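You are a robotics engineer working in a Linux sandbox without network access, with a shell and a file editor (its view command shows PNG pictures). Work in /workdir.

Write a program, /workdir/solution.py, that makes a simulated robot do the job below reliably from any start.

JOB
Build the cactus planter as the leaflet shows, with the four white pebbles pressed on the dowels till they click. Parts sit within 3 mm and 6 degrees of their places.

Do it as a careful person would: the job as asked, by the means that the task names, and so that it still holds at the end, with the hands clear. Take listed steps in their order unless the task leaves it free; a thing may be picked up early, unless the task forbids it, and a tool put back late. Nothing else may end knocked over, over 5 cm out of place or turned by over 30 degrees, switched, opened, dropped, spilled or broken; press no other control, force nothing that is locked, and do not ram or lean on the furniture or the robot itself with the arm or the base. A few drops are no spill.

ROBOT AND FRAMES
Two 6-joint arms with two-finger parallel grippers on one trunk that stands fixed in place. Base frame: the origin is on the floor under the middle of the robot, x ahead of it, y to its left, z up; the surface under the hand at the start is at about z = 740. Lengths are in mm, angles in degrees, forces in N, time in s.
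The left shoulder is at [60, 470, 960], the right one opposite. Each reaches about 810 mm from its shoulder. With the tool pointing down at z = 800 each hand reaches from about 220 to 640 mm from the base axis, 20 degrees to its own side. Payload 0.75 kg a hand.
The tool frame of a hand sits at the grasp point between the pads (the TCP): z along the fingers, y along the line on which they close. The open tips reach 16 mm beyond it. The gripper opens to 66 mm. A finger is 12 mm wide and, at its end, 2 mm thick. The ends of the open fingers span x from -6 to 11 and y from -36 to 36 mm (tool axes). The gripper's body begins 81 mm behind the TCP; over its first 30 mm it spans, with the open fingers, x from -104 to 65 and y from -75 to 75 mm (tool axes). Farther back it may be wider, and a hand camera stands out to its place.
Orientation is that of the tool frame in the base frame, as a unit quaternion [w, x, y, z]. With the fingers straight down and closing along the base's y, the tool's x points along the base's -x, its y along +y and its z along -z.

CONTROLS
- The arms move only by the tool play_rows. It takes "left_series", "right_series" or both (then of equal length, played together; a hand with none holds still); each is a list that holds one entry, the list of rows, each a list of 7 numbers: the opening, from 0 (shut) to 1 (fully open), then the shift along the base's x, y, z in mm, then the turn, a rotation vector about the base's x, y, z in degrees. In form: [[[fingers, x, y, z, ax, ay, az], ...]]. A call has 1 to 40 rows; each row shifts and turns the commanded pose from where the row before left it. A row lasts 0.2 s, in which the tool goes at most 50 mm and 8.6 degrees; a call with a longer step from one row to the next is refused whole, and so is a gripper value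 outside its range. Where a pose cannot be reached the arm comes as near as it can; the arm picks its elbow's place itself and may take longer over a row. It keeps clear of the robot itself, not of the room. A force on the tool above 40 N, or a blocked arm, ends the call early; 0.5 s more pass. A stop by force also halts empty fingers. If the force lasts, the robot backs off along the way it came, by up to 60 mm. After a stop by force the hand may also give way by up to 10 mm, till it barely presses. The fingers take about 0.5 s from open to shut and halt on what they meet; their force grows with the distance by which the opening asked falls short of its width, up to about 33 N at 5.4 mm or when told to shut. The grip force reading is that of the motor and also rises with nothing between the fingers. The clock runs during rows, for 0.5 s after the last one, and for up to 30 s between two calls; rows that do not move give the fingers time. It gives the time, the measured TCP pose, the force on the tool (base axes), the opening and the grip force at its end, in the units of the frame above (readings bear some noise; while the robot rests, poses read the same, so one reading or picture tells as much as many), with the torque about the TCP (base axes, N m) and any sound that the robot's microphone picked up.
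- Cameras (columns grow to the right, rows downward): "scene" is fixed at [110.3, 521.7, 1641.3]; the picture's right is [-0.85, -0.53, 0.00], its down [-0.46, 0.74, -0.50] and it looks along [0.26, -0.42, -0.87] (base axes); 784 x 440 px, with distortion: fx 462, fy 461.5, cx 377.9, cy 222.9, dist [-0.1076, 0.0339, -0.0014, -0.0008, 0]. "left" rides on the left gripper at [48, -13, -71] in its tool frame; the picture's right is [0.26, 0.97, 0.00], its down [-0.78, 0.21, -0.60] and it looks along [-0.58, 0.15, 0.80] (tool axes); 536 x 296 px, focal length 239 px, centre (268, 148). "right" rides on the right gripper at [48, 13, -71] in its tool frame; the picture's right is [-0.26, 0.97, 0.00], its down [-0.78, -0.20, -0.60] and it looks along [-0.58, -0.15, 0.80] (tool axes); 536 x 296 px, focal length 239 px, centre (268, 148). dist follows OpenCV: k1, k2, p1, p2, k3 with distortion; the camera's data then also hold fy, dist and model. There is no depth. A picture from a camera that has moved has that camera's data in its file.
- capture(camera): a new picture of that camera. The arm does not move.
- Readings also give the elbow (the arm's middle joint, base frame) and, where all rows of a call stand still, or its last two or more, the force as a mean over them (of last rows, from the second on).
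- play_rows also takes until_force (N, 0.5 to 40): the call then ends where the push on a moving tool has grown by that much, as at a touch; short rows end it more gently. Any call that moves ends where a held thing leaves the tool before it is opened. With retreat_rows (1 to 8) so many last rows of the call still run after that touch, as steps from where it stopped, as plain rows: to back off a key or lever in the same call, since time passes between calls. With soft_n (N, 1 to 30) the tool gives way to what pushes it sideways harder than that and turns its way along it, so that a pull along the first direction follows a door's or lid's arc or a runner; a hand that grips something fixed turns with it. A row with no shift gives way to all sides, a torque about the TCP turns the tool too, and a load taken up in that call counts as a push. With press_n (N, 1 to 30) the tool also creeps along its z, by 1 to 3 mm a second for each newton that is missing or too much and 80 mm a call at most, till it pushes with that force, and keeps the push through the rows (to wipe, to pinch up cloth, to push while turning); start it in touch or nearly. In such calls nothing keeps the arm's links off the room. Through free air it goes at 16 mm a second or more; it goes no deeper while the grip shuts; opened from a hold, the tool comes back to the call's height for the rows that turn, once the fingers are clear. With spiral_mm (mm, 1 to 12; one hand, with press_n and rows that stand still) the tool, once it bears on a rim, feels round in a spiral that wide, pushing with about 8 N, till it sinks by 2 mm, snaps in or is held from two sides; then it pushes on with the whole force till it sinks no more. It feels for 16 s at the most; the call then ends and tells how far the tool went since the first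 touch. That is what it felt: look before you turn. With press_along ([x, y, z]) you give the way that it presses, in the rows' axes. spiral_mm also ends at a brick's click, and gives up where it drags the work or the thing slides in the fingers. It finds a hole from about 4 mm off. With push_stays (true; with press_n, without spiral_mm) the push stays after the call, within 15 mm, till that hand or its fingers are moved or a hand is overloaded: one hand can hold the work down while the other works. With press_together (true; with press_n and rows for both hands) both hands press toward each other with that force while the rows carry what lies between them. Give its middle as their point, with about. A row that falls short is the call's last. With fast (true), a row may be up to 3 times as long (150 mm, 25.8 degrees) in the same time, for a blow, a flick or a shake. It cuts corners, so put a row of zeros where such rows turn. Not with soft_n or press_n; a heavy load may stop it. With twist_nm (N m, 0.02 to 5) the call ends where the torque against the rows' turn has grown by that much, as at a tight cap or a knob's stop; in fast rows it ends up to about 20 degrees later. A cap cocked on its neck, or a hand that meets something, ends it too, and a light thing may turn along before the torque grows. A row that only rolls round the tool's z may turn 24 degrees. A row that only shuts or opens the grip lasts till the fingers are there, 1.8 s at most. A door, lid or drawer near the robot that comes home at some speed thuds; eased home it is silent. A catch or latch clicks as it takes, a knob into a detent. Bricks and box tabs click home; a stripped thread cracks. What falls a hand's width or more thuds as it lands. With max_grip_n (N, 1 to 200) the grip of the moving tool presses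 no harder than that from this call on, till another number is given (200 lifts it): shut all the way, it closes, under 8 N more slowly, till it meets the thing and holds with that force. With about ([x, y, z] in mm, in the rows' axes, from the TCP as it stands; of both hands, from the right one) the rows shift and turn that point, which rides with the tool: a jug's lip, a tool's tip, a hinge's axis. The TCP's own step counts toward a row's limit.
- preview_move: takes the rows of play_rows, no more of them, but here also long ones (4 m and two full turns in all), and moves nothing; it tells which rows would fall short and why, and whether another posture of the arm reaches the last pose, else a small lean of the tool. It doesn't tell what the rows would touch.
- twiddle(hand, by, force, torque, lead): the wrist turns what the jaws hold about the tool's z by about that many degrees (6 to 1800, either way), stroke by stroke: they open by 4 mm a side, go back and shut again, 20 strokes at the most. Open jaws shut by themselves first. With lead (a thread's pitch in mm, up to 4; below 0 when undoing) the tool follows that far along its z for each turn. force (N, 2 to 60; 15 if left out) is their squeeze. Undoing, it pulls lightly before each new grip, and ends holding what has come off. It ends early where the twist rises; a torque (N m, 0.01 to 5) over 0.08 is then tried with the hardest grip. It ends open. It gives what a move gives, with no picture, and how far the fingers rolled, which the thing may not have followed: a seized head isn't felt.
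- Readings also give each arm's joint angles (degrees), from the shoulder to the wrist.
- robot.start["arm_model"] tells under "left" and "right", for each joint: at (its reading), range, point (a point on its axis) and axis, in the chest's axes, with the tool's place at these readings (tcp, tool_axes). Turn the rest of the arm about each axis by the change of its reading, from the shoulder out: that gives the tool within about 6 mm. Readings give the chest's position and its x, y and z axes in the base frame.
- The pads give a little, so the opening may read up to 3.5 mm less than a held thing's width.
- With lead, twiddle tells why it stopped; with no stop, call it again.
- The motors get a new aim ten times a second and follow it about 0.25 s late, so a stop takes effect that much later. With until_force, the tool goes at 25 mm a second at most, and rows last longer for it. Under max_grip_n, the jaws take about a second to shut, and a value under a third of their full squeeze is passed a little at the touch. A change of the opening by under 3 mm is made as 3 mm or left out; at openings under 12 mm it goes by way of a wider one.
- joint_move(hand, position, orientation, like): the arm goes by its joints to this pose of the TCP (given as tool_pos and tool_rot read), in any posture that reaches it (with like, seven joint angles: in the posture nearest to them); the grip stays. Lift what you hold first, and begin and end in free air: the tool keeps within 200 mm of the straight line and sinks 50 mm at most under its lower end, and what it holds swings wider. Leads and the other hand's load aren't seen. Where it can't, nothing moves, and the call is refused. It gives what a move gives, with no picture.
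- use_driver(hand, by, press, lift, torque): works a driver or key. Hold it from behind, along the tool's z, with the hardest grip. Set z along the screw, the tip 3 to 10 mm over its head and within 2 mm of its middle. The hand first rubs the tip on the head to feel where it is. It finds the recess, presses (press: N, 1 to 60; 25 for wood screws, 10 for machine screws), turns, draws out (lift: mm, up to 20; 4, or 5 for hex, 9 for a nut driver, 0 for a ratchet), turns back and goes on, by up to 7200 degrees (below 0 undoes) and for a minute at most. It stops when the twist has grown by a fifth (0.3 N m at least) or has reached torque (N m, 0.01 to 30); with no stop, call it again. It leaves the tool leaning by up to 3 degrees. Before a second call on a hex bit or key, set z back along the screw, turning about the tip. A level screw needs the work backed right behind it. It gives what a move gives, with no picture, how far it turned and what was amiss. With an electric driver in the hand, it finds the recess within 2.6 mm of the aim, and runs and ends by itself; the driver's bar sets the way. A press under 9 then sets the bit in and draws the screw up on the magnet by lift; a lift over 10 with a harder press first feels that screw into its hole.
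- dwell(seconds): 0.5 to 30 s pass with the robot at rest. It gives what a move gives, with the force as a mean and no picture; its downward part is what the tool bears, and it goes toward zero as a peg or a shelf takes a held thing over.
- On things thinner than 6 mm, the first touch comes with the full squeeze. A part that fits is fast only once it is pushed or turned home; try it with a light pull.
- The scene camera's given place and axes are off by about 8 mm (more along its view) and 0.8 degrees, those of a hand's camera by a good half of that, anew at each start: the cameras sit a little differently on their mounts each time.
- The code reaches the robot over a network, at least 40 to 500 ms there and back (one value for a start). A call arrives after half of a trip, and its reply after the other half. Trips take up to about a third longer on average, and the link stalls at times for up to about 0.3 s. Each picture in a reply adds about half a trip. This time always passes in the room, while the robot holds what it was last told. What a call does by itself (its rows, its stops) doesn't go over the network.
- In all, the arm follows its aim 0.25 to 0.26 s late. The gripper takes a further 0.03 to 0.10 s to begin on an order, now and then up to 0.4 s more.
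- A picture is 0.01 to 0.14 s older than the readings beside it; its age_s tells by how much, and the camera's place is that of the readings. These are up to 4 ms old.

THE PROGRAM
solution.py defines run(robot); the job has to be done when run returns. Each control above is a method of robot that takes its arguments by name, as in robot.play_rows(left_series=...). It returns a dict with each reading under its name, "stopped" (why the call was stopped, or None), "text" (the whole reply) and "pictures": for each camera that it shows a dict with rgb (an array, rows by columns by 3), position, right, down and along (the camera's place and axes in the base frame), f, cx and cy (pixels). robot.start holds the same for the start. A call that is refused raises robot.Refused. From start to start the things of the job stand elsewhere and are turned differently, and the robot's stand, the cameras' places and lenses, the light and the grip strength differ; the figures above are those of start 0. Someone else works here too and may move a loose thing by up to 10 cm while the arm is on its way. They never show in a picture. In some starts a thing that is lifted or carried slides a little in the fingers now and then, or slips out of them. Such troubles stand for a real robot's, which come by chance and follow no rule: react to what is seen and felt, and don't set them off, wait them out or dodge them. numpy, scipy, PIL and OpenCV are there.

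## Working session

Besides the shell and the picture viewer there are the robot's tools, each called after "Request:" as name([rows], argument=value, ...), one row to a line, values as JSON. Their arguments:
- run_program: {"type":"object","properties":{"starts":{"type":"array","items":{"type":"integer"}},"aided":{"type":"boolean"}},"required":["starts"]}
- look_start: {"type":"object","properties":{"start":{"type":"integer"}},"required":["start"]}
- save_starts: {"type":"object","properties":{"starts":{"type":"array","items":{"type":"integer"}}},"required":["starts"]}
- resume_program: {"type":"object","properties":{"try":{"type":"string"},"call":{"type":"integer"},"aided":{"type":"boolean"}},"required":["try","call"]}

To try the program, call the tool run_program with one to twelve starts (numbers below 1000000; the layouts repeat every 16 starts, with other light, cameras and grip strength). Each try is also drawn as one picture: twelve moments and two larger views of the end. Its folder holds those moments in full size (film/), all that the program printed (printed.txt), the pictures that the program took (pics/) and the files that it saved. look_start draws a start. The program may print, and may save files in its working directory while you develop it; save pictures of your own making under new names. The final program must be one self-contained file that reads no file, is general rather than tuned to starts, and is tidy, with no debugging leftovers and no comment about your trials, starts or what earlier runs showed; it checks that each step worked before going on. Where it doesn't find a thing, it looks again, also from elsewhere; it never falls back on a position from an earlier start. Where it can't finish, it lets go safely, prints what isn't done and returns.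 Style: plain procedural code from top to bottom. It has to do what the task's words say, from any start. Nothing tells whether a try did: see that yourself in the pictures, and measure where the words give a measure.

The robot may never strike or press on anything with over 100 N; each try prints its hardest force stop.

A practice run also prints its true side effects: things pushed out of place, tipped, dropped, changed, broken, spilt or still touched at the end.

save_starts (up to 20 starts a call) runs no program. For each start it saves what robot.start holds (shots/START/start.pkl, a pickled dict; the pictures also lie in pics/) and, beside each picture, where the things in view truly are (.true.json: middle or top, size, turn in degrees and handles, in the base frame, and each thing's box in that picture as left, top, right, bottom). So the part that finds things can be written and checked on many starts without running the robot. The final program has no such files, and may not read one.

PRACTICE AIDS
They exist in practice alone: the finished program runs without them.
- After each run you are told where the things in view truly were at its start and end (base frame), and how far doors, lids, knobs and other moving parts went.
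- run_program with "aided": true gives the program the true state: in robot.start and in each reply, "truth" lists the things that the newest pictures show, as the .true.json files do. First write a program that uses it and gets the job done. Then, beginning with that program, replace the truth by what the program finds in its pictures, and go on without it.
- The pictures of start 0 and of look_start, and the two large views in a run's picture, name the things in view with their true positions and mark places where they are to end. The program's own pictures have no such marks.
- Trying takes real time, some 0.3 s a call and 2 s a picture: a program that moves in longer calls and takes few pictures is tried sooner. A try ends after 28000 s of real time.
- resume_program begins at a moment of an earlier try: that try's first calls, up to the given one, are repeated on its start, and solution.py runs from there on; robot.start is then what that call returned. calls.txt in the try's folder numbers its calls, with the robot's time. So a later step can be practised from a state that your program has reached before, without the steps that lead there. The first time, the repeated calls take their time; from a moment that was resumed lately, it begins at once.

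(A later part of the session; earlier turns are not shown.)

```bash
cd /workdir; cat src/p6* src/p7*
```

```text
# ---------------------------------------------------------------- room for the hand

RELAY_ONLY = 20.0  # a way that costs this much is not good enough to fit a part


def box_points(xs, ys, zs):
    """Points on the front and the sides of a box in the tool frame."""
    front = [[x, y, zs[0]] for x in np.linspace(*xs) for y in np.linspace(*ys)]
    return np.array(front + [[x, y, z] for x, y, _ in front for z in zs[1:] if x in xs[:2] or y in ys[:2]])


BODY_POINTS = np.vstack([box_points((-104, 65, 9), (-75, 75, 8), (-81, -111)),
                         box_points((30, 70, 3), (-36, 36, 4), (-66,)),
                         box_points((-55, 55, 3), (-55, 55, 3), (-150, -200, -240))])
FINGER_POINTS = np.vstack([piece.points[::2] for piece in FINGERS[1]] + [FINGERS[1][0].corners])


def finger_points(opening):
    one = FINGER_POINTS + [0, opening / 2, 0]
    return np.vstack([one, one * [1, -1, 1]])


def height_map(world, without=()):
    """The height of the table and of all that lies on it."""
    grid = grid_of(WHOLE_TABLE, TABLE).astype(float)
    heights = np.broadcast_to(world.clutter, grid.shape[:2]).astype(np.float32)
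    for thing in world.things:
        if any(thing is other for other in without):
            continue
        pose = pose_of(thing)
        near = length(grid[..., :2] - pose[:2, 3]) < length(CORNERS[thing.kind]).max() + CELL
        eye = pose[:3, 3] + 1e5 * UP
        for piece in SHAPES[thing.kind]:
            tops = eye[2] + hit_distances(piece, pose, eye, grid[near] - eye, 0.01) * (TABLE - eye[2])
            heights[near] = np.maximum(heights[near], tops)
    return heights


def widened(heights, cells):
    return cv2.dilate(heights, cv2.getStructuringElement(cv2.MORPH_ELLIPSE, (2 * cells + 1,) * 2))


def headroom(heights, tools, points):
    """For each tool pose, the least height of these tool points over the map."""
    places = points @ np.swapaxes(tools[:, :3, :3], 1, 2) + tools[:, None, :3, 3]
    return (places[..., 2] - height_at(heights, places)).min(1)


def crowding(maps, tools, width):
    """A cost for how close the hand comes to the surroundings while it holds or frees a thing this wide."""
    around, everything = maps
    fingers = np.vstack([finger_points(width), finger_points(min(width + 2 * SPARE, FULL_OPENING))])
    body = headroom(widened(everything, 3), tools, BODY_POINTS)
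    cost = np.where(body > 3, 2 * ramp(body, 18, 3), np.inf)
    for cells, penalty in ((3, 0.7), (2, 1.5), (1, 4), (0, np.inf)):
        cost[headroom(widened(around, cells), tools, fingers) < 1] += penalty
    return cost


def trunk_gap(tools):
    """How far the wrist is from where the arm would meet the robot's trunk."""
    return tools[..., 0, 3] - WRIST_TO_TCP * tools[..., 0, 2] - 206


def strain(arm, tools):
    """A cost for how near to its limits the arm comes at these tool poses; infinite where it cannot go."""
    joints = joints_for(arm.true, tools)
    margins = np.minimum(joints - JOINT_LOW, JOINT_HIGH - joints)
    crammed = length(tools[..., :2, 3] - 100 * tools[..., :2, 2] - arm.true.shoulder[:2, 3])
    lowest = tools[..., 2, 3] + (tools[..., 2, :3] @ box_points((-104, 65, 2), (-75, 75, 2), (-81,)).T).min(-1)
    cost = ramp(margins, np.array([30, 7, 43, 110, 25, 30]) * DEG, 0) ** 2 @ [1.5, 1.5, 4, 1.5, 1.5, 1.5]
    blind = tools[..., 2, :3] @ [-0.34, 0, 0.94] > -0.2  # the camera cannot look down at the work
    cost += 3 * ramp(crammed, 240, 160) + 2 * ramp(trunk_gap(tools), 30, 0) + RELAY_ONLY * blind
    return np.where((margins.min(-1) > 0) & (crammed > 160) & (lowest > TABLE) & (trunk_gap(tools) > 0), cost, np.inf)


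def strains(arm, holds, poses):
    """The strain with each of the holds on a thing at each of the poses."""
    batches = np.array_split(holds, len(holds) * len(poses) // 20000 + 1)
    return np.vstack([strain(arm, poses @ batch[:, None]) for batch in batches])


# ---------------------------------------------------------------- grasps

SPARE = 8.0
TILTS = np.arange(-56, 57, 7) * DEG
SKEWS = np.array([0, -18, 18, -34, 34]) * DEG
MOST_ROLL = 12 * DEG


def pinches(thing, awkward):
    """Where the thing may be pinched: point and closing line in its own frame, width, depth of the tips, cost."""
    kind, up = thing.kind, pose_of(thing)[2, :3]
    if kind.endswith("slat"):
        spots = (0, -22, 22, -44, 44) if kind == "long slat" else (0, -15, 15)
        spots = np.array([0, -0.7, 0.7]) * CORNERS[kind][:, 0].max() if awkward else spots
        return [((x, 0, 0), (0, 1, 0), 22, 3.5 + 8 * max(abs(up[1]) - 0.1, 0), abs(x) / 18) for x in spots]
    if kind == "bed":
        return [((x, 0, BED[2] / 2 - 4), (0, 1, 0), BED[1], 6.5, abs(x) / 10) for x in (0, -15, 15)]
    if kind == "base":
        return [((x, y, 30), way, 8, 15, 0) for x, y in thing.handles for way in circle(24)[:12]]
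    if abs(up[2]) < 0.93:
        ways = [np.cross(up, UP) / length(up[:2])] + [UP] * (kind == "pebble")
    else:
        ways = circle(4)[1:2] if kind == "flat cactus" else circle(24)[:12]
    spans = [np.sort(SHAPES[kind][0].corners @ way)[[0, -1]] for way in ways]
    depth, slant = (10, 0.7) if kind in CACTI else (7.5, 0)
    return [(way * span.mean(), way, np.ptp(span), depth, slant * abs(way[0]) ** 1.5) for way, span in zip(ways, spans)]


def grasps(world, thing, maps, awkward=False):
    """Poses of the tool that pinches the thing; holds are the same in the frame of the thing once it is gripped.

    Some grasps reach farther by closing askew, and leave it to the fingers to turn the thing."""
    pose = pose_of(thing)
    ground = widened(maps[0], 1)
    skews = SKEWS if awkward or thing.kind == "flat cactus" and proper(thing) else [0]
    parts = []
    for (point, way, width, depth, cost), skew in product(pinches(thing, awkward), skews):
        centre, closing = apply(pose, point), pose[:3, :3] @ way
        across = shift(*centre) @ turn(2, np.arctan2(closing[1], closing[0]) - np.pi / 2)
        roll = np.arcsin(closing[2])
        rolled = across @ turn(2, skew) @ turn(0, np.clip(roll, -MOST_ROLL, MOST_ROLL) * (abs(roll) > 9 * DEG))
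        gripped = rolled @ turn(0, -roll) @ inverse(across) @ pose
        tools = np.concatenate([rolled @ turn(2, flip) @ turn(1, TILTS) for flip in (0, np.pi)])
        tools = tools @ TOOL_DOWN @ shift(-PAD_X, 0, -2)
        span = (width + 22 * abs(np.sin(skew))) / np.cos(skew)
        fingers = finger_points(min(span + 2 * SPARE, FULL_OPENING))
        tips = (fingers @ tools[:, 2, :3].T).min(0) + tools[:, 2, 3]
        rise = np.maximum(np.maximum(centre[2] - depth - tips, 2.5 - headroom(ground, tools, fingers)), 0)
        tools[:, 2, 3] += rise
        shallow = ramp(centre[2] - tips - rise, min(depth, 7), 0.3 * depth)
        tilts = np.tile(TILTS, 2) + 25 * DEG * (thing.kind in CACTI)
        costs = cost + 3 * shallow + (tilts / (30 * DEG)) ** 2 + RELAY_ONLY * awkward + abs(skew) / (7 * DEG)
        parts.append((tools, inverse(gripped) @ tools, np.tile(point, (len(tools), 1)), np.full(len(tools), width),
                      np.full(len(tools), span), np.where(shallow < 1, costs + crowding(maps, tools, span), np.inf)))
    tools, holds, points, widths, spans, costs = map(np.concatenate, zip(*parts))
    costs += np.random.default_rng(world.surveys).uniform(0, min(0.5 * world.setbacks, 3), len(costs))  # not the same way again
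    return SimpleNamespace(tools=tools, holds=holds, points=points, widths=widths, spans=spans, costs=costs)


def pick_cost(world, thing, pose):
    """How hard it would be to take the thing if it lay in this pose; out of reach, it grows with the distance."""
    before, thing.pose = thing.pose, pose
    options = grasps(world, thing, (height_map(world, [thing]), height_map(world)))
    thing.pose = before
    return min(min((options.costs + strain(arm, options.tools)).min(), 10 + length(pose[:2, 3] - arm.true.shoulder[:2, 3]) / 10)
               for arm in world.arms.values())


def best_ending(arm, around, holds, costs, width, goals, goal_costs):
    """The least cost of bringing a thing, held in one of these ways, to a goal; with that hold's and goal's number."""
    totals = costs[:, None] + goal_costs + strains(arm, holds, goals)
    best = (np.inf, 0, 0)
    for some in np.array_split(np.argsort(totals.ravel()), totals.size // 150 + 1)[:300]:
        i, j = np.divmod(some, len(goals))
        if totals[i[0], j[0]] >= best[0]:
            break
        full = totals[i, j] + crowding((around, around), goals[j] @ holds[i], width)
        best = min(best, (full.min(), i[full.argmin()], j[full.argmin()]))
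    return best


def best_way(world, thing, goals, goal_costs, awkward=False):
    """The cheapest way to take the thing and bring it to one of the goal poses; its cost may be infinite."""
    maps = height_map(world, [thing]), height_map(world)
    options = grasps(world, thing, maps, awkward)
    way = SimpleNamespace(thing=thing, cost=np.inf)
    for arm in world.arms.values():
        detour = length(joints_for(arm.true, options.tools) - arm.joints)
        costs = options.costs + strain(arm, options.tools) + 0.1 * detour
        usable = np.flatnonzero(np.isfinite(costs))
        if len(usable):
            cost, i, j = best_ending(arm, maps[0], options.holds[usable], costs[usable], options.widths.max(), goals, goal_costs)
            if cost < way.cost:
                i = usable[i]
                way = SimpleNamespace(thing=thing, cost=cost, arm=arm, tool=options.tools[i], hold=options.holds[i],
                                      point=options.points[i], width=options.widths[i], span=options.spans[i], goal=goals[j])
    if np.isfinite(way.cost) or awkward or proper(thing) and not thing.kind.endswith("slat"):
        return way
    return best_way(world, thing, goals, goal_costs, awkward=True)


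# ---------------------------------------------------------------- where the parts belong

def seat(stage, kind, x, y, z, yaw=0.0):
    """thing is the part that sits here; it is done once it has clicked or been seen to sit right."""
    return SimpleNamespace(stage=stage, kind=kind, pose=flat_pose(x, y, z + PLATE / 2, yaw), thing=None, done=False, tries=0)


def leaflet():
    """The seats of all parts in the frame of the base, whose x points to the robot's right."""
    x, y = DOWELS[0]
    seats = [seat(0, "long slat", 0, side * y, 0.5 * SLAT) for side in (-1, 1)]
    seats += [seat(1, "short slat", side * x, 0, 1.5 * SLAT, np.pi / 2) for side in (-1, 1)]
    seats += [seat(2, "long slat", 0, side * y, 2.5 * SLAT) for side in (-1, 1)]
    seats += [seat(3, "pebble", *dowel, 3 * SLAT + PEBBLE / 2 + 1) for dowel in DOWELS]
    seats += [seat(4, "bed", 0, 0, BED[2] / 2 + 0.5)]
    for place, kind in enumerate(("round cactus", "tall cactus", "flat cactus")):
        seats.append(seat(5, kind, (place - 1) * HOLE_PITCH, 0, BED[2] + 1 - SHAPES[kind][0].corners[:, 2].min()))
    return seats


def seats_due(world):
    """The empty seats of the leaflet's first unfinished step."""
    empty = [seat for seat in world.seats if seat.thing is None]
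    return [seat for seat in empty if seat.stage == empty[0].stage]


def likenesses(kind):
    """The turns after which a thing looks the same, or nearly so at a cost."""
    if kind.endswith("slat"):
        return np.array([turn(2, yaw) @ turn(0, roll) for yaw in (0, np.pi) for roll in (0, np.pi)]), np.zeros(4)
    if kind in ("bed", "base", "flat cactus"):
        return turn(2, [0, np.pi]), np.zeros(2)
    yaws = np.arange(24) * 15 * DEG
    return turn(2, yaws), (kind != "pebble") * 3.0 * (abs(np.sin(yaws)) > 0.01)


def goals_at(kind, poses):
    turns, costs = likenesses(kind)
    return np.concatenate([pose @ turns for pose in poses]), np.tile(costs, len(poses))


# ---------------------------------------------------------------- where to build and where to put things aside

FRONT_EDGE = 300.0
RUB_RADIUS = 97.0  # how far from its middle the base rubs on the table
GRIP_LEVER = 27.0  # the twist that a gripped dowel bears, divided by the force that slides the base


def tilt_needed(arm, points, ways=None):
    """A cost for how far the tool must tilt, along these level ways or else outward, to reach the points."""
    out = points[..., :2] - arm.true.shoulder[:2, 3]
    ways = out / length(out)[..., None] if ways is None else ways[..., :2]
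    ways = ways * np.sign((ways * out).sum(-1))[..., None]
    cost = np.full(out.shape[:-1], 12.0)
    for tilt in np.arange(48, -1, -6):
        spare = 590 - tilt**2 / 100 - length(out - WRIST_TO_TCP * np.sin(tilt * DEG) * ways)
        cost = np.where(spare > 0, np.minimum(cost, (tilt / 28) ** 2 + ramp(spare, 40, 0)), cost)
    return cost


def site_costs(world, sites):
    """For each pose of the base, how hard it is to bring all loose parts there."""
    total = np.zeros(len(sites))
    for thing in loose_parts(world):
        seats = [seat for seat in world.seats if seat.kind == thing.kind]
        poses = np.array([sites @ seat.pose for seat in seats])
        ways = None if thing.kind == "pebble" else poses[..., :3, 0]
        costs = []
        for arm in world.arms.values():
            place = tilt_needed(arm, poses[..., :3, 3], ways)
            pick = tilt_needed(arm, thing.pose[:3, 3], thing.pose[:3, 0] if thing.kind.endswith("slat") else None)
            costs.append(place + (6 if thing.kind.endswith("slat") else 3) * (pick > 5))
        total += np.min(costs, 0).mean(0)
    return total


def loose_parts(world):
    return [thing for thing in world.things if thing.holder is None and thing.kind in KIT and thing.kind != "base"]


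def spins_to(start, ends):
    return (np.arctan2(ends[:, 1, 0], ends[:, 0, 0]) - yaw_of(start) + np.pi) % (2 * np.pi) - np.pi


def handles(start, ends):
    """By which dowels the base can be slid to each end without pivoting in the grip: ends by dowels."""
    spins, moves = spins_to(start, ends), ends[:, :2, 3] - start[:2, 3]
    speeds = np.hypot(length(moves), RUB_RADIUS * spins) + 1e-6
    out = np.ones((len(ends), len(DOWELS)), bool)
    for share in (0.25, 0.75):
        xs, ys = np.moveaxis(turn(2, yaw_of(start) + share * spins)[:, :2, :2] @ DOWELS.T, 1, 0)
        levers = (RUB_RADIUS**2 * spins[:, None] - xs * moves[:, 1:] + ys * moves[:, :1]) / speeds[:, None]
        out &= abs(levers) < GRIP_LEVER
    return out


def swept(start, ends, points, margin):
    """Which points the base comes within margin of on its straight way to each end: ends by points."""
    out = np.zeros((len(ends), len(points)), bool)
    for share in np.linspace(0.1, 1, 10):
        yaws = (yaw_of(start) + share * spins_to(start, ends))[:, None]
        away = points[None, :, :2] - (start[:2, 3] + share * (ends[:, :2, 3] - start[:2, 3]))[:, None]
        along = abs(away[..., 0] * np.cos(yaws) + away[..., 1] * np.sin(yaws)) - 98
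        across = abs(away[..., 1] * np.cos(yaws) - away[..., 0] * np.sin(yaws)) - 53
        out |= np.hypot(np.maximum(along, 0), np.maximum(across, 0)) < margin * min(1, 0.2 + 1.6 * share)
< truncated lines 291-358 >
...ch of these poses, which differ in place and yaw alone."""
    saved = snapshot(world)
    others = loose_parts(world) if site is not world.base.pose else []
    world.base.pose, thing.pose, thing.holder = site, poses[0], None
    ground = np.full((1, 1), apply(poses[0], CORNERS[thing.kind])[:, 2].min())
    options, maps = grasps(world, thing, (ground, ground)), [height_map(world, [thing, *others])] * 2
    restore(world, saved)
    goals, goal_costs = goals_at(thing.kind, [site @ seat.pose for seat in seats])
    width, out = options.widths.max(), 30 + length(poses[:, :3, 3] - site[:3, 3]) / 30
    for arm in world.arms.values():
        totals = goal_costs + strains(arm, options.holds, goals)
        easiest = np.argsort(totals, 1)[:, :900 // len(totals) + 1]
        crowded = crowding(maps, (goals[easiest] @ options.holds[:, None]).reshape(-1, 4, 4), width)
        costs = options.costs + (np.take_along_axis(totals, easiest, 1) + crowded.reshape(easiest.shape)).min(1)
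        holds = options.holds[np.isfinite(costs)]
        if len(holds):
            totals = costs[np.isfinite(costs), None] + strains(arm, holds, poses)
            out = np.minimum(out, totals.min(0) + np.minimum(crowding(maps, poses @ holds[totals.argmin(0)], width), 12))
    return out


def stopovers(world, thing, site, seats):
    """Goals at which the part can be put down so that it can go on to one of the seats, with the base at the site; with costs.

    A slat that is due may also change hands on the planter, between the two seats of its layer."""
    goals, costs = [], []
    for rest, rest_cost in zip(*ways_to_rest(thing)):
        poses, place_costs = free_places(world, thing, site, rest)
        if site is world.base.pose and thing.kind.endswith("slat") and rest_cost == 0:
            across = seats[0].pose[:2, 3]
            middles = [site @ shift(*across * (share * (1 - 22 / length(across)) - 1)) @ seats[0].pose for share in np.linspace(-1, 1, 9)]
            poses, place_costs = np.concatenate([poses, middles]), np.r_[place_costs, np.ones(len(middles))]
        onward = onward_costs(world, thing, site, seats, poses if thing.kind in CACTI else poses @ inverse(rest))
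        for likeness in [np.eye(4)] if thing.kind in STONES else likenesses(thing.kind)[0]:
            goals.append(poses @ likeness)
            costs.append(rest_cost + place_costs + onward)
    return np.concatenate(goals), np.concatenate(costs)


# ---------------------------------------------------------------- getting about and looking

SURVEY = DEG * np.array([
    [-10, 10, 102, 26, 97, -10], [13, 3, 94, 10, 104, 0], [15, 26, 83, -1, 100, 46], [-22, 20, 84, 44, 71, 105],
    [-12, 8, 87, 36, 66, 134], [30, 35, 43, 31, 109, 47], [44, 33, 54, 35, 84, 59], [43, 45, 54, 33, 48, 38],
    [67, 20, 64, 1, 96, 48], [66, 28, 82, -39, 78, -116], [34, 34, 72, -34, 60, -140], [55, 35, 58, -28, 63, -111],
    [37, 49, 30, -10, 82, -149], [-8, 22, 75, -8, 86, -111]])


def raised(pose, height):
    return shift(z=height) @ pose


def hand_points(arm):
    """Points on the hand and on what it holds, in the tool frame; empty fingers may be at any opening."""
    if not arm.held:
        return np.vstack([BODY_POINTS] + [finger_points(opening) for opening in (10, 38, FULL_OPENING)])
    return np.vstack([BODY_POINTS, finger_points(arm.opening)]
                     + [apply(arm.held.pose, piece.points[::3]) for piece in SHAPES[arm.held.kind]])


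def room_under(world, arm, tools):
    """For each tool pose, how far the hand and its load are above everything near."""
    return headroom(widened(height_map(world, [arm.held]), 4), tools, hand_points(arm))


def route(world, arm, joints):
    """Joint waypoints to there that keep the hand and its load over everything: up, across and down."""
    heights, points = widened(height_map(world, [arm.held]), 4), hand_points(arm)
    start, end = tool_at(arm.true, np.array([arm.joints, joints]))
    rises = np.maximum(14 - headroom(heights, np.array([start, end]), points), 0)
    for extra in range(0, 200, 15):
        level = min(start[2, 3] + rises[0], end[2, 3] + rises[1]) + extra
        up, down = (raised(tool, max(rise, level - tool[2, 3])) for tool, rise in zip((start, end), rises))
        first, last = line(arm, start, up), line(arm, end, down)
        across = tool_at(arm.true, densely([first[-1], last[-1]], 50))
        if (headroom(heights, across, points) > 12).all():
            break
    return [*first, *last[::-1], joints]


def travel(world, arm, joints):
    for other in world.arms.values():
        if other is not arm and length(other.joints - PARKED) > 10 * DEG:
            glide(world, other, route(world, other, PARKED))
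    glide(world, arm, route(world, arm, joints), pace=28.0 if arm.held else 36.0)


def travel_to(world, arm, tool):
    travel(world, arm, np.clip(joints_for(arm.true, tool), JOINT_LOW, JOINT_HIGH))


def wake(world):
    """Gives both arms a known aim, and reads where on the hands the cameras are said to sit."""
    for arm in world.arms.values():
        anchor(world, arm, arm.joints - np.array([0, 5, 0, 0, 0, 0]) * DEG)
    note(world, world.robot.dwell(seconds=4))
    for hand, arm in world.arms.items():
        camera = stated_camera(world.robot.capture(camera=hand)["pictures"][hand])
        arm.stated.mount[:3, 3] = arm.true.mount[:3, 3] = apply(inverse(tool_at(arm.stated, arm.joints)), camera[:3, 3])
        say("mount", hand, arm.stated.mount[:3, 3] - stated_build(hand).mount[:3, 3]) #dev


def snap(world, arm):
    view = new_view(arm, listen(world, world.robot.capture(camera=arm.hand))["pictures"][arm.hand])
    arm.joints = view.joints
    return view


def look(world, arm):
    view = snap(world, arm)
    mask_fingers(view)
    paint(view)
    return view


BASE_DOUBT = doubts(3, 0.2, 0.05, 1.5)
PLAY = [doubts(0.5, 0.2, 0.1, 0.3)] * 3 + [doubts(0.4, 0.8, 0.5, 4), doubts(1.5, 0.3, 0.1, 1), doubts(0.7, 0.4, 0.7, 2)]


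def refit(world, views, doubted, slack):
    """Fits things, each with its doubt, that may have shifted by slack mm; returns the share of their outline that was found."""
    for thing, doubt in doubted:
        loosen(world, thing, doubt)
    things, saved, fits = [thing for thing, _ in doubted], snapshot(world), []
    before = [thing.pose for thing in things] #dev
    for reach in (slack, 0):
        restore(world, saved)
        adjust(world, views, things, reaches_for(views, things[0], reach))
        fits.append((support(world, views, things)[1], snapshot(world)))
    share, best = max(fits, key=lambda fit: fit[0])
    restore(world, best if share > 0.4 else saved)
    for b, t in zip(before, things): say("  fit", world.robot and world.robot.n, t.kind, list(support(world, views, [t])), step_of(inverse(b) @ t.pose) / ([DEG] * 3 + [1] * 3), [f[0] for f in fits]) if t is things[0] or t.kind == "bed" else 0 #dev
    return share


def seated(world):
    return [seat for seat in world.seats if seat.thing and seat.thing.holder is world.base]


def move_holes(world, bed):
    """The seats of the cacti go with the bed."""
    for seat, place in zip(world.seats[-3:], (-1, 0, 1)):
        seat.pose[:2, 3] = apply(bed.pose, [place * HOLE_PITCH, 0, 0])[:2]


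def refit_seated(world, views, slack):
    for seat in seated(world):
        if seat.kind != "bed":
            seat.thing.pose = flat_pose(*seat.pose[:3, 3], yaw_of(seat.thing.pose if seat.kind in STONES else seat.pose))
    return refit(world, views, [(world.base, BASE_DOUBT)] + [(seat.thing, PLAY[seat.stage]) for seat in seated(world)], slack)


def refit_planter(world, views, slack):
    """Fits the base with all that sits on it; the bed may lie anywhere between the slats."""
    share = refit_seated(world, views, slack)
    for seat in seated(world):
        if seat.kind == "bed":
            bed = seat.thing
            if support(world, views, [bed])[1] < 0.8:
                poses = [bed.pose] + [seat.pose @ shift(x, y) for x, y in product((-1.7, 1.7), repeat=2)]
                bed.pose = best_fit(world, views, [bed], [(pose, PLAY[seat.stage]) for pose in poses], 1).pose
                move_holes(world, bed)
                share = refit_seated(world, views, slack)
            move_holes(world, bed)
    return share


def vantage(world, arm, turns, point, column=0.0, turn_costs=0.0):
    """The best tool pose, turned in one of these ways, whose camera shows the point in this column above the fingers.

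    Its cost is returned too."""
    turns = turns.reshape(-1, 1, 4, 4)
    rays = (turns @ arm.true.mount)[..., :3, :3] @ [column, -0.3, 1]
    distances = np.arange(130, 260, 20)
    tools = np.repeat(turns, len(distances), 1)
    tools[..., :3, 3] = point - rays * distances[:, None] - turns[..., :3, :3] @ arm.true.mount[:3, 3]
    costs = (np.reshape(turn_costs, (-1, 1)) + np.tile((distances - 130) / 40, (len(turns), 1))).ravel()
    tools = tools.reshape(-1, 4, 4)
    ahead = np.maximum(10 - trunk_gap(tools), 0)
    tools[:, 0, 3] += ahead
    room = room_under(world, arm, tools)
    tools[:, 2, 3] += np.maximum(16 - room, 0)
    costs += ahead / 8 + 20 * ramp(room, 16, -50) + np.minimum(strain(arm, tools), 12)
    return tools[costs.argmin()], costs.min()


def look_around(world, point, axis=UP):
    """Close views of the point from three sides, none square to the axis, by the arm that is better placed for them."""
    tilts = np.array([[a, b] for a in (-30, -15, 0, 15, 30) for b in (-25, 0, 25)]) * DEG
    plans = []
    for arm in world.arms.values():
        out, stops = point - arm.true.shoulder[:3, 3], []
        for spin in (-80, 0, 80):
            turns = turn(2, np.arctan2(out[1], out[0]) + spin * DEG) @ turn(1, tilts[:, 0]) @ turn(0, tilts[:, 1]) @ TOOL_DOWN
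            facing = abs((turns @ arm.true.mount)[:, :3, :3] @ [0, -0.29, 0.96] @ axis)
            stops.append(vantage(world, arm, turns, point, 0, 4 * (tilts**2).sum(1) + 5 * ramp(facing, 0.6, 0.2)))
        plans.append((sum(cost for _, cost in stops) + 2 * (length(arm.joints - PARKED) < 10 * DEG), arm, stops))
    _, arm, stops = min(plans, key=lambda plan: plan[0])
    arm.order = FULL_OPENING
    views = []
    for tool, _ in sorted(stops, key=lambda stop: joints_for(arm.true, stop[0])[5] * np.sign(-arm.joints[5])):
        travel_to(world, arm, tool)
        views.append(look(world, arm))
    return views


def around(point, reach):
    return point[0] - reach, point[0] + reach, point[1] - reach, point[1] + reach


def find_base(world, views, region):
    """Finds the base anew, with all that is on it; its ends keep their names."""
    base, before = world.base, world.base.pose
    for point, yaw in candidates(world, views, "base", region, 3):
        if recognise(world, views, base, point, yaw + np.pi * (np.cos(yaw - yaw_of(before)) < 0)) > FOUND:
            adjust(world, views, [base] + riders(world, base), [3, 2])
            return
    base.pose = before
    raise Trouble("the base is not to be seen")


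def study(world, thing):
    """Looks from nearby how a loose part lies, or where it has gone; returns the part as it is now known."""
    for _ in range(2):
        point = thing.pose[:3, 3]
        views = look_around(world, point, thing.pose[:3, 2] if thing.kind == "pebble" else UP)
        if recognise(world, views, thing, point, yaw_of(thing.pose)) > FOUND and not overlaps(world, thing):
            if length(thing.pose[:2, 3] - point[:2]) < 20:
                return thing
            continue
        forget(world, thing)
        lacking = missing(world, thing.kind)
        discover(world, views, thing.kind, around(point, 130))
        if missing(world, thing.kind) == lacking:
            break
        thing = world.things[-1]
    raise Trouble(f"the {thing.kind} is not where it was")


def confirm(world, seat, views):
    """Whether these views, or else closer ones, show the seat's part in it; if not, the seat is empty again."""
    point = pose_of(seat.thing)[:3, 3]
    seen, share = support(world, nearest_views(views, point, 8), [seat.thing])
    say("  there", seat.kind, seen, share) #dev
    if seen < 60 or share < 0.55:
        views = look_around(world, point)
        if refit_planter(world, views, 6) < 0.4:
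            raise Trouble("the planter is not where it was")
        trials = [(seat.thing.pose @ move, doubts(1, 0.5, 0.3, 15)) for move in lookalikes(seat.kind)]
        if trials:
            seat.thing.pose = best_fit(world, views, [seat.thing], trials, 2).pose
        seen, share = support(world, views, [seat.thing])
        say("  there? close", seat.kind, seen, share) #dev
    if seen > 60 and share < 0.45:
        forget(world, seat.thing)
        seat.thing = None
    return seat.thing is not None


def reclaim(world, seat, views):
    """Fills a seat that is thought to be empty if the views show a part in it, as after a slip from the fingers."""
    thing = add_thing(world, seat.kind, seat.pose.copy(), PLAY[seat.stage])
    thing.holder = world.base
    moves = lookalikes(seat.kind) if seat.kind in STONES else [np.eye(4)]
    fit = best_fit(world, nearest_views(views, pose_of(thing)[:3, 3], 6), [thing],
                   [(seat.pose @ move, doubts(1.5, 0.7, 0.5, 15 if seat.kind in STONES else 1)) for move in moves], 3)
    say("  reclaim", seat.kind, fit.share) #dev
    if fit.share < 0.65:
        return forget(world, thing)
    thing.pose, seat.thing, seat.done, seat.tries = fit.pose, thing, seat.kind.endswith("slat"), 0


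def survey(world):
    """Looks the whole table over, from other places each time, and brings what is known of it up to date."""
    views = []
    for arm in world.arms.values():
        for joints in SURVEY:
            glide(world, arm, [joints + world.dice.uniform(-6, 6, 6) * [1, 0, 0, 1, 0, 2] * DEG * (world.surveys > 0)])
            views.append(snap(world, arm))
        glide(world, arm, [PARKED])
    world.surveys += 1
    if world.base is None:
        calibrate(world, views)
    else:
        for view in views:
            mask_fingers(view)
            paint(view)
        if refit_planter(world, nearest_views(views, world.base.pose[:3, 3], 10), 8) < 0.55:
            find_base(world, views, WHOLE_TABLE)
    filled = [seat for seat in world.seats if seat.thing]
    for seat in filled:
        if seat.stage == filled[-1].stage or seat.kind == "pebble":
            confirm(world, seat, views)
    for thing in loose_parts(world):
        forget(world, thing)
    for seat in seats_due(world):
        if seat.kind != "pebble":
            reclaim(world, seat, views)
    for kind in KIT:
        if kind == "pebble":
            map_clutter(world, views)
        discover(world, views, kind)
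    if loose_parts(world):
        adjust(world, views, loose_parts(world), [3, 2])
    say("survey", world.robot.n, "emptied", str([seat.kind for seat in filled if not seat.thing]), "missing", str([kind for kind in KIT if missing(world, kind)])) #dev
```

```bash
cd /workdir; cat src/p8*
```

```text
# ---------------------------------------------------------------- taking and putting

SLIP_DOUBT = np.r_[0, 6 * DEG, 0, 3, 0, 3]
TRIES = 4  # how often a seated part is pressed or checked
LEEWAY = {"bed": (6, 2), "flat cactus": (6, 2.7), "tall cactus": (8, 2.7), "round cactus": (8, 2.7)}  # degrees and mm
CLICK = 2.0  # how far a pebble is pressed to click
ENTRY = [50, 37, 24, 10, 39, STEM]  # how far above their seats the parts of each stage begin to enter
DEPTHS = [(43, -1), (30, -1), (17, -1), (CLICK,), (32, 19, 0), (9.5, -1)]  # and where they are checked on their way in
TIP = np.array([PAD_X, 0.0, 15.5])
SEARCH = [(0, 0), (0, 0), (1.7, 0), (-1.7, 0), (0, 1.7), (0, -1.7)]  # where to try a seat, along and across the hand


def tie(world, thing, holder, doubt):
    """Gives the thing a new holder and leaves it where it is."""
    pose = pose_of(thing)
    thing.holder = holder
    thing.pose = inverse(holder_frame(thing)) @ pose
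    loosen(world, thing, doubt)


def level_out(world, thing):
    """Sets a loose thing exactly level on its ground if that is how it lies; returns the doubt that suits it."""
    pose, kind = thing.pose, thing.kind
    level = flat_pose(*pose[:3, 3], yaw_of(pose)) @ turn(0, np.pi * (pose[2, 2] < 0))
    corners = apply(level, CORNERS[kind])
    highest = ground_under(world, corners[corners[:, 2] < corners[:, 2].min() + 1]).max()
    if abs(pose[2, 2]) < np.cos(12 * DEG) or kind != "base" and ground_under(world, pose[:3, 3] + 3 * circle(8)).min() < highest:
        return doubts(2.5, 1, 2, 2) if kind in STONES else doubts(4, 1, 3, 4)
    thing.pose = set_down(world, kind, level)
    return doubts(4, 0.2, 0.1, 1.5 if kind in STONES else 4)


def sight_part(world, views, thing, slack, scale=1):
    """Fits a part that is about to be gripped; one in its seat is fitted together with the planter."""
    if thing.holder is None:
        return refit(world, views, [(thing, level_out(world, thing) * scale)], slack)
    return refit(world, views, [(world.base, BASE_DOUBT)] + [(part, PLAY[0]) for part in riders(world, world.base)], slack)


def grip_doubt(kind):
    """How far gripping may move a thing from where it is thought to be, in the tool frame."""
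    if kind in CACTI:
        return np.r_[np.array([2, 1.5, 3]) * DEG, 1, 0.5, 0.8]
    return np.r_[np.array([0.5, 0.7, 3 if kind == "pebble" else 0.7]) * DEG, 0.6, 0.5, 0.5]


def align(world, arm, tool, point, slack):
    """Brings a point of the tool frame down to its place in fine steps, and within slack of it sideways."""
    for _ in range(10):
        lack = miss(arm, tool, point)
        say("  align", lack[:3] / DEG, lack[3:]) #dev
        if lack[5] > -1.5 and length(lack[3:5]) + 50 * abs(lack[2]) < slack:
            break
        inch(world, arm, raised(tool, max(-lack[5] - 6, 0)), point)
        slack += 0.06


def lower(world, arm, tool, point, stride, wiggles=()):
    """Lowers the tool to its pose by strides, wiggling where it catches; returns how far above it the hand has stuck."""
    lag, gap, wiggles = 0, -miss(arm, tool, point)[5], list(wiggles)
    while gap > 1:
        step = min(max(gap, 2.5), stride) * (lag < (stride + 1 if gap > 2.5 else 4))
        if step:
            inch(world, arm, raised(tool, gap - step), point, int(step / 3) + 1)
        elif wiggles and gap > 2.5:
            say("  wiggle", gap, miss(arm, tool, point)[3:]) #dev
            wiggle(world, arm, point, wiggles.pop(0))
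        else:
            break
        before, gap = gap, -miss(arm, tool, point)[5]
        lag = max(lag + step - 1.5 * max(before - gap, 0), 0)
        say("  lower", miss(arm, tool, point)[:3] / DEG, miss(arm, tool, point)[3:], "lag", lag) #dev
    return gap


def rise(world, arm, height):
    slide(world, arm, raised(tool_of(arm), height), 9)


def withdraw(world, arm):
    """Lifts the empty hand straight up to where its fingers are free to move."""
    rise(world, arm, max(40, 6 - room_under(world, arm, tool_of(arm)[None])[0]))


def let_go(world, arm):
    """Stops pushing, opens the fingers and lifts them clear."""
    arm.held, arm.lead = None, np.zeros(6)
    play(world, arm, [aim_for(arm.joints)] * 2)
    set_opening(world, arm, arm.opening + 2 * SPARE + 2)
    withdraw(world, arm)


def grip(world, thing, goals):
    """Looks at the thing and grips it in the way that suits one of the goal poses best."""
    way = best_way(world, thing, *goals)
    for _ in range(3):
        if not np.isfinite(way.cost):
            raise Trouble(f"the {thing.kind} is out of reach")
        planned, before = way, pose_of(thing)
        way.arm.order = min(way.span + 2 * SPARE, FULL_OPENING)
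        points = np.tile(apply(before, way.point) if thing is not world.base else before[:3, 3], (2, 1, 1))
        if thing.kind.endswith("slat"):  # once it is held, the end under the camera is out of sight
            points[0] = max(apply(before, both_ends(thing.kind, 0)), key=lambda end: end @ way.tool[:3, 0])
        travel_to(world, way.arm, vantage(world, way.arm, np.array([way.tool] * 2), points, 0, [0, 4])[0])
        anchor(world, way.arm, way.arm.joints)
        views = [look(world, way.arm)]
        say("take", thing.kind, way.arm.hand, "cost", way.cost) #dev
        if sight_part(world, views, thing, 6) < 0.4:
            raise Trouble(f"the {thing.kind} is not where it was")
        way = best_way(world, thing, *goals)
        if way.cost > planned.cost + 1 and length((pose_of(thing) - before)[:3, 3]) < 4:
            way = planned
            way.tool = pose_of(thing) @ inverse(before) @ way.tool
        if np.isfinite(way.cost) and way.arm is planned.arm and length(step_of(inverse(planned.tool) @ way.tool)[:3]) < 20 * DEG:
            break
    else:
        raise Trouble(f"the {thing.kind} cannot be made out")
    arm, top = way.arm, apply(pose_of(thing), CORNERS[thing.kind])[:, 2].max()
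    travel_to(world, arm, raised(way.tool, top - way.tool[2, 3] + TIP_Z + 15))
    before = apply(pose_of(thing), way.point)
    views.append(look(world, arm))
    sight_part(world, views if thing.kind.endswith("slat") else views[1:], thing, 2, [1, 1, 0.4, 0.3, 0.3, 1])
    seen, share = support(world, views[1:], [thing])
    if seen > 60 and share < 0.3:
        raise Trouble(f"the {thing.kind} is not where it was")
    tool = shift(*(apply(pose_of(thing), way.point) - before)) @ way.tool
    slide(world, arm, raised(tool, 6), 7)
    align(world, arm, tool, [PAD_X, 0, 8], 2.5)
    set_opening(world, arm, 0)
    say(" grip", arm.opening, "of", way.width, "tilt", np.arcsin(-tool[2, 0]) / DEG, "joints", arm.joints / DEG) #dev
    if not -max(5, 0.28 * way.width) < arm.opening - way.width < 3:
        let_go(world, arm)
        raise Trouble(f"the {thing.kind} was not gripped")
    arm.held = thing
    if thing is not world.base:
        view = look(world, arm)
        tie(world, thing, arm, grip_doubt(thing.kind))
        point, gripped = apply(thing.pose, way.point), inverse(way.hold)
        pitch = step_of(thing.pose @ way.hold)[1]
        thing.pose = shift(point[0], 0, point[2]) @ turn(1, pitch) @ shift(*-apply(gripped, way.point)) @ gripped
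        skewed = 3 if way.span > way.width else 1
        refit(world, [view], [(thing, skewed * grip_doubt(thing.kind))], 1 + skewed)
        world.robot.report(world, "gripped", thing) #dev
    return way


def take(world, thing, goals):
    way = grip(world, thing, goals)
    rise(world, way.arm, 35)
    check_hold(world, way.arm, look(world, way.arm))
    return way


def check_hold(world, arm, view):
    """Follows the held thing if the picture shows that it has slid in the fingers; returns its support."""
    thing, pads = arm.held, shift(PAD_X, 0, 4)
    slips = [pads @ shift(x, 0, z) @ turn(1, pitch * DEG) @ inverse(pads)
             for pitch in (0, -10, 10, -20, 20) for x in (0, -7, 7) for z in (0, -6, 6)]
    seen, share = support(world, [view], [thing])
    for moves, gain in ((slips[:1], 0.02 + 10 / max(seen, 1)), (slips[1:], 0.18)):
        if share + gain < 0.97:
            fit = best_fit(world, [view], [thing], [(move @ thing.pose, grip_doubt(thing.kind) + SLIP_DOUBT) for move in moves], 5)
            if fit.share > share + gain:
                say("  SLID", thing.kind, len(moves), share, fit.share, step_of(fit.pose @ inverse(thing.pose))[:3] / DEG, (fit.pose - thing.pose)[:3, 3]) #dev
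                thing.pose, share = fit.pose, fit.share
                loosen(world, thing, grip_doubt(thing.kind))
    say("  hold", thing.kind, seen, share) #dev
    return share


def put_down(world, arm, goal):
    """Lays the held part down at the goal and looks how it has settled; returns the part as it is now known."""
    thing = arm.held
    travel_to(world, arm, raised(goal @ inverse(thing.pose), 30))
    check_hold(world, arm, look(world, arm))
    tool = goal @ inverse(thing.pose)
    if length(miss(arm, raised(tool, 30), TIP)[3:]) > 35:
        raise Trouble(f"the {thing.kind} cannot be brought to where it was to be put down")
    slide(world, arm, raised(tool, 10), 7)
    lower(world, arm, tool, TIP, 4)
    tie(world, thing, None, BASE_DOUBT)
    let_go(world, arm)
    return study(world, thing)


def set_aside(world, arm):
    """Puts the held part down wherever that is easiest, if need be just as it hangs from the fingers."""
    thing, hold, heights = arm.held, inverse(arm.held.pose), height_map(world, [arm.held])
    fingers = finger_points(min(arm.opening + 2 * SPARE, FULL_OPENING))
    turns = turn(2, [0, np.pi]) if thing.kind in STONES else likenesses(thing.kind)[0]
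    goals, costs = [], []
    for rest, rest_cost in [*zip(*ways_to_rest(thing)), (pose_from((TOOL_DOWN @ thing.pose)[:3, :3], np.zeros(3)), 8)]:
        poses, place_costs = free_places(world, thing, world.base.pose, rest)
        for likeness in turns:
            lifts = np.maximum(1.5 - headroom(heights, poses @ likeness @ hold, fingers), 0)
            goals.append(poses @ likeness + np.multiply.outer(lifts, shift(z=1) - np.eye(4)))
            costs.append(rest_cost + place_costs + lifts / 2)
    cost, _, number = best_ending(arm, heights, hold[None], np.zeros(1), arm.opening, np.concatenate(goals), np.concatenate(costs))
    if not np.isfinite(cost):
        raise Trouble(f"there is no room to put the {thing.kind} down")
    put_down(world, arm, np.concatenate(goals)[number])


def rake(world, thing):
    """Pushes a part that cannot be gripped where it lies over to better ground, with the shut fingertips."""
    centre, around, everything = thing.pose[:3, 3], height_map(world, [thing]), height_map(world)
    points, fingers = apply(thing.pose, np.vstack([piece.points for piece in SHAPES[thing.kind]])), finger_points(0)
    turns = (turn(2, np.arange(18) * 20 * DEG)[:, None] @ turn(1, TILTS[::2]) @ TOOL_DOWN @ shift(*-TIP)).reshape(-1, 4, 4)
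    plans = []
    for way in circle(12):
        behind = ((centre - points) @ way).max()
        tools = np.array([shift(*centre + way * along) @ turns for along in np.linspace(-behind - 14, 45 - min(behind, 25), 8)])
        lifts = np.max([2 - headroom(widened(around, 1), stop, fingers) for stop in tools], 0).clip(-3)
        tools[..., 2, 3] += lifts
        clear = np.min([headroom(widened(everything, 3), stop, BODY_POINTS) for stop in tools], 0) > 3
        clear &= (headroom(everything, tools[0], fingers) > 0) & (lifts < 0.8 * (points[:, 2].max() - centre[2]))
        ahead = points + way * np.arange(15, 60, 10)[:, None, None]
        blocked = (height_at(around, ahead) > ahead[..., 2] + 2) | (ahead[..., 0] < FRONT_EDGE)
        cost = pick_cost(world, thing, shift(*45 * way) @ thing.pose) + 200 * blocked.mean() + behind / 20 + world.dice.uniform()
        for arm in world.arms.values():
            costs = np.where(clear, cost + strain(arm, tools).mean(0) + lifts / 4 + 3 * turns[:, 2, 2], np.inf)
            plans.append((costs.min(), arm, tools[:, costs.argmin()]))
    cost, arm, tools = min(plans, key=lambda plan: plan[0])
    say("rake", thing.kind, cost, arm.hand, tools[0, :3, 3], tools[-1, :3, 3], tools[0, :3, 2]) #dev
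    if not np.isfinite(cost):
        raise Trouble(f"the {thing.kind} is out of reach")
    arm.order = 0
    travel_to(world, arm, raised(tools[0], 45))
    slide(world, arm, raised(tools[0], 6), 7)
    align(world, arm, tools[0], TIP, 2.5)
    slide(world, arm, tools[-1], 4)
    withdraw(world, arm)
    return study(world, thing)


def move_part(world, thing, site, seats):
    """Moves a loose part to where, and to lie as, it can be fitted into one of the seats once the base is at the site."""
    say("move part", thing.kind) #dev
    goals = stopovers(world, thing, site, seats)
    if not np.isfinite(best_way(world, thing, *goals).cost):
        return rake(world, thing)
    way = take(world, thing, goals)
    return put_down(world, way.arm, way.goal)


# ---------------------------------------------------------------- fitting the parts

def both_ends(kind, z):
    reach = max(CORNERS[kind][:, 0].max() - 15, 0)
    return np.array([[-reach, 0, z], [reach, 0, z]])


def sight_seat(world, arm, seat, tool):
    """Looks at the seat from two sides with the hand turned as it will be there."""
    ends = apply(world.base.pose @ seat.pose, both_ends(seat.kind, ENTRY[seat.stage] - 20))
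    pairs = [[vantage(world, arm, tool, end, column, columns[0] == columns[1]) for end, column in zip(ends, columns)]
             for columns in ((-0.5, 0.5), (0.5, -0.5), (0.5, 0.5), (-0.5, -0.5))]
    views = []
    for pose, _ in min(pairs, key=lambda pair: pair[0][1] + pair[1][1]):
        travel_to(world, arm, pose)
        views.append(look(world, arm))
    check_hold(world, arm, views[-1])
    if refit_planter(world, views, 5) < 0.4:
        raise Trouble("the planter is not where it was")


def nearest_likeness(kind, pose, wanted):
    turns = likenesses(kind)[0]
    return turns[length((pose @ turns - wanted).reshape(-1, 16)).argmin()]


def leave_in(world, arm, seat, likeness):
    """Lets the held part go in its seat."""
    seat.thing = arm.held
    seat.thing.holder, seat.thing.pose = world.base, seat.pose @ likeness if seat.kind in STONES else seat.pose.copy()
    loosen(world, seat.thing, PLAY[seat.stage])
    let_go(world, arm)


def fit_in(world, arm, seat, goal):
    """Slides the held part into its seat and lets go; if it will not go in, it stays in the hand."""
    thing, entry, clicks = arm.held, ENTRY[seat.stage], world.clicks
    likeness = nearest_likeness(thing.kind, world.base.pose @ seat.pose, goal)
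    feet = both_ends(thing.kind, CORNERS[thing.kind][:, 2].min())
    search, lengthwise = list(SEARCH), 0.0

    def tool(height):
        pose = world.base.pose @ seat.pose @ shift(lengthwise, 0, height) @ likeness @ inverse(thing.pose)
        return shift(*turn(2, yaw_of(pose))[:2, :2] @ search[0]) @ pose

    def foot():
        return apply(thing.pose @ inverse(likeness), feet.mean(0))

    def heights():
        """How far each end of the part is above its seat."""
        return apply(inverse(world.base.pose @ seat.pose) @ pose_of(thing) @ inverse(likeness), feet)[:, 2] - feet[:, 2]

    def sinks_to(height):
        lower(world, arm, tool(height), foot(), 9 if height < 1 and entry > 20 else 3, (2.5, 4))
        check_hold(world, arm, look(world, arm))
        say(" depth", height, heights() - height, "joints", (arm.joints / DEG).round()) #dev
        return heights().max() < height + (3 if thing.kind == "pebble" else 3.9)

    for _ in range(2 if thing.kind == "pebble" else len(SEARCH)):
        ends = np.array([tool(entry), tool(0)])
        if not np.isfinite(strain(arm, ends)).all() or headroom(height_map(world, [thing]), ends, BODY_POINTS).min() < 0:
            say(" no way with this hold") #dev
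            return
        sight_seat(world, arm, seat, tool(entry))
        travel_to(world, arm, tool(entry + 28))
        slide(world, arm, tool(entry + 12), 6)
        if check_hold(world, arm, look(world, arm)) < 0.35:
            return
        align(world, arm, tool(entry + 5), foot(), 0.8)
        world.robot.report(world, "aligned", thing) #dev
        if all(sinks_to(height) for height in DEPTHS[seat.stage]):
            seat.done, seat.tries = thing.kind.endswith("slat") or thing.kind == "pebble" and world.clicks > clicks, 0
            leave_in(world, arm, seat, likeness)
            views = [look(world, arm)]
            refit_planter(world, views, 3)
            world.robot.report(world, "SEATED", thing) #dev
            if not confirm(world, seat, views):
                raise Trouble(f"a {thing.kind} did not stay in its seat")
            return
        world.robot.report(world, "FAILED", thing) #dev
        first, second = heights()
        if abs(first - second) > 4:  # one end has caught; askew, the part would wedge and lift the planter
            slide(world, arm, tool(max(first, second)), 3)
        if abs(first - second) > 4 and thing.kind == "bed":
            lengthwise += 1.8 * np.sign(first - second)
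        else:
            search.append(search.pop(0))
        rise(world, arm, tool(entry + 25)[2, 3] - tool_of(arm)[2, 3])
        check_hold(world, arm, look(world, arm))


def straighten(world, seat):
    """Looks whether the bed or a cactus sits right; if not, grips it again and shifts or turns it in its seat."""
    thing = seat.thing
    seat.tries += 1
    if not confirm(world, seat, []):
        raise Trouble(f"the {thing.kind} has left its seat")
    likeness = turn(2, np.pi * (np.cos(yaw_of(thing.pose)) < 0))
    off = step_of(inverse(seat.pose @ likeness) @ thing.pose)
    world.robot.report(world, "CHECKED", thing) #dev
    say(" off", off[2] / DEG, off[3:]) #dev
    error = max(abs(off[2]) / (LEEWAY[thing.kind][0] * DEG), length(off[3:5]) / LEEWAY[thing.kind][1])
    if error < 0.65 + 0.05 * seat.tries or seat.tries == TRIES:
        seat.done = error < 1
        return
    arm = grip(world, thing, ((world.base.pose @ seat.pose @ likeness)[None], np.zeros(1))).arm
    tool, point = world.base.pose @ seat.pose @ likeness @ inverse(thing.pose), thing.pose[:3, 3]
    try:
        rise(world, arm, 8)
        slide(world, arm, raised(tool, 8), 2)
        align(world, arm, raised(tool, 3), point, 0.6)
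        lower(world, arm, tool, point, 3)
    finally:
        leave_in(world, arm, seat, likeness)


def press_home(world, seat):
    """Presses a pebble down with the lower edge of the shut fingertips until it clicks."""
    def top():
        return apply(world.base.pose @ seat.pose, [0, 0, PEBBLE / 2 + CLICK])

    seat.tries += 1
    edges = TIP - np.outer(np.sign(TILTS), [4.5, 0, 0])
    holds = turn(1, TILTS) @ TOOL_DOWN @ np.array([shift(*-edge) for edge in edges])
    spins = turn(2, np.arange(24) * 15 * DEG)
    goals = shift(*top() + 6 * UP) @ spins
    plans = []
    for arm in world.arms.values():
        detours = 0.3 * length(joints_for(arm.true, goals @ TOOL_DOWN) - arm.joints)
        plans.append((*best_ending(arm, height_map(world), holds, (TILTS / (20 * DEG)) ** 2, 0, goals, detours), arm))
    _, i, j, arm = min(plans, key=lambda plan: plan[0])
    arm.order = 0
    travel_to(world, arm, vantage(world, arm, goals[j] @ holds[i], top())[0])
    anchor(world, arm, arm.joints)
    refit_planter(world, [look(world, arm)], 5)
    tool = shift(*top()) @ spins[j] @ holds[i]
    travel_to(world, arm, raised(tool, 30))
    clicks = world.clicks
    for _ in range(3):
        slide(world, arm, raised(tool, 16), 7)
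        align(world, arm, raised(tool, 6), edges[i], 1.5)
        lower(world, arm, raised(tool, -8), edges[i], 3)
        start = arm.aim
        say(" touch", miss(arm, tool, edges[i])[3:], "tilt", TILTS[i] / DEG) #dev
        for _ in range(5):
            if world.clicks > clicks or arm.load > 30:
                break
            push(world, arm, edges[i], 7)
            say(" push", miss(arm, tool, edges[i])[3:], world.robot.last[arm.hand + "_ft_force"]) #dev
        play(world, arm, np.linspace(arm.aim, start, 4)[1:])
        withdraw(world, arm)
        world.robot.report(world, "PRESSED", seat.thing) #dev
        if world.clicks > clicks:
            seat.done = True
            return
    raise Trouble("a pebble did not click")
```

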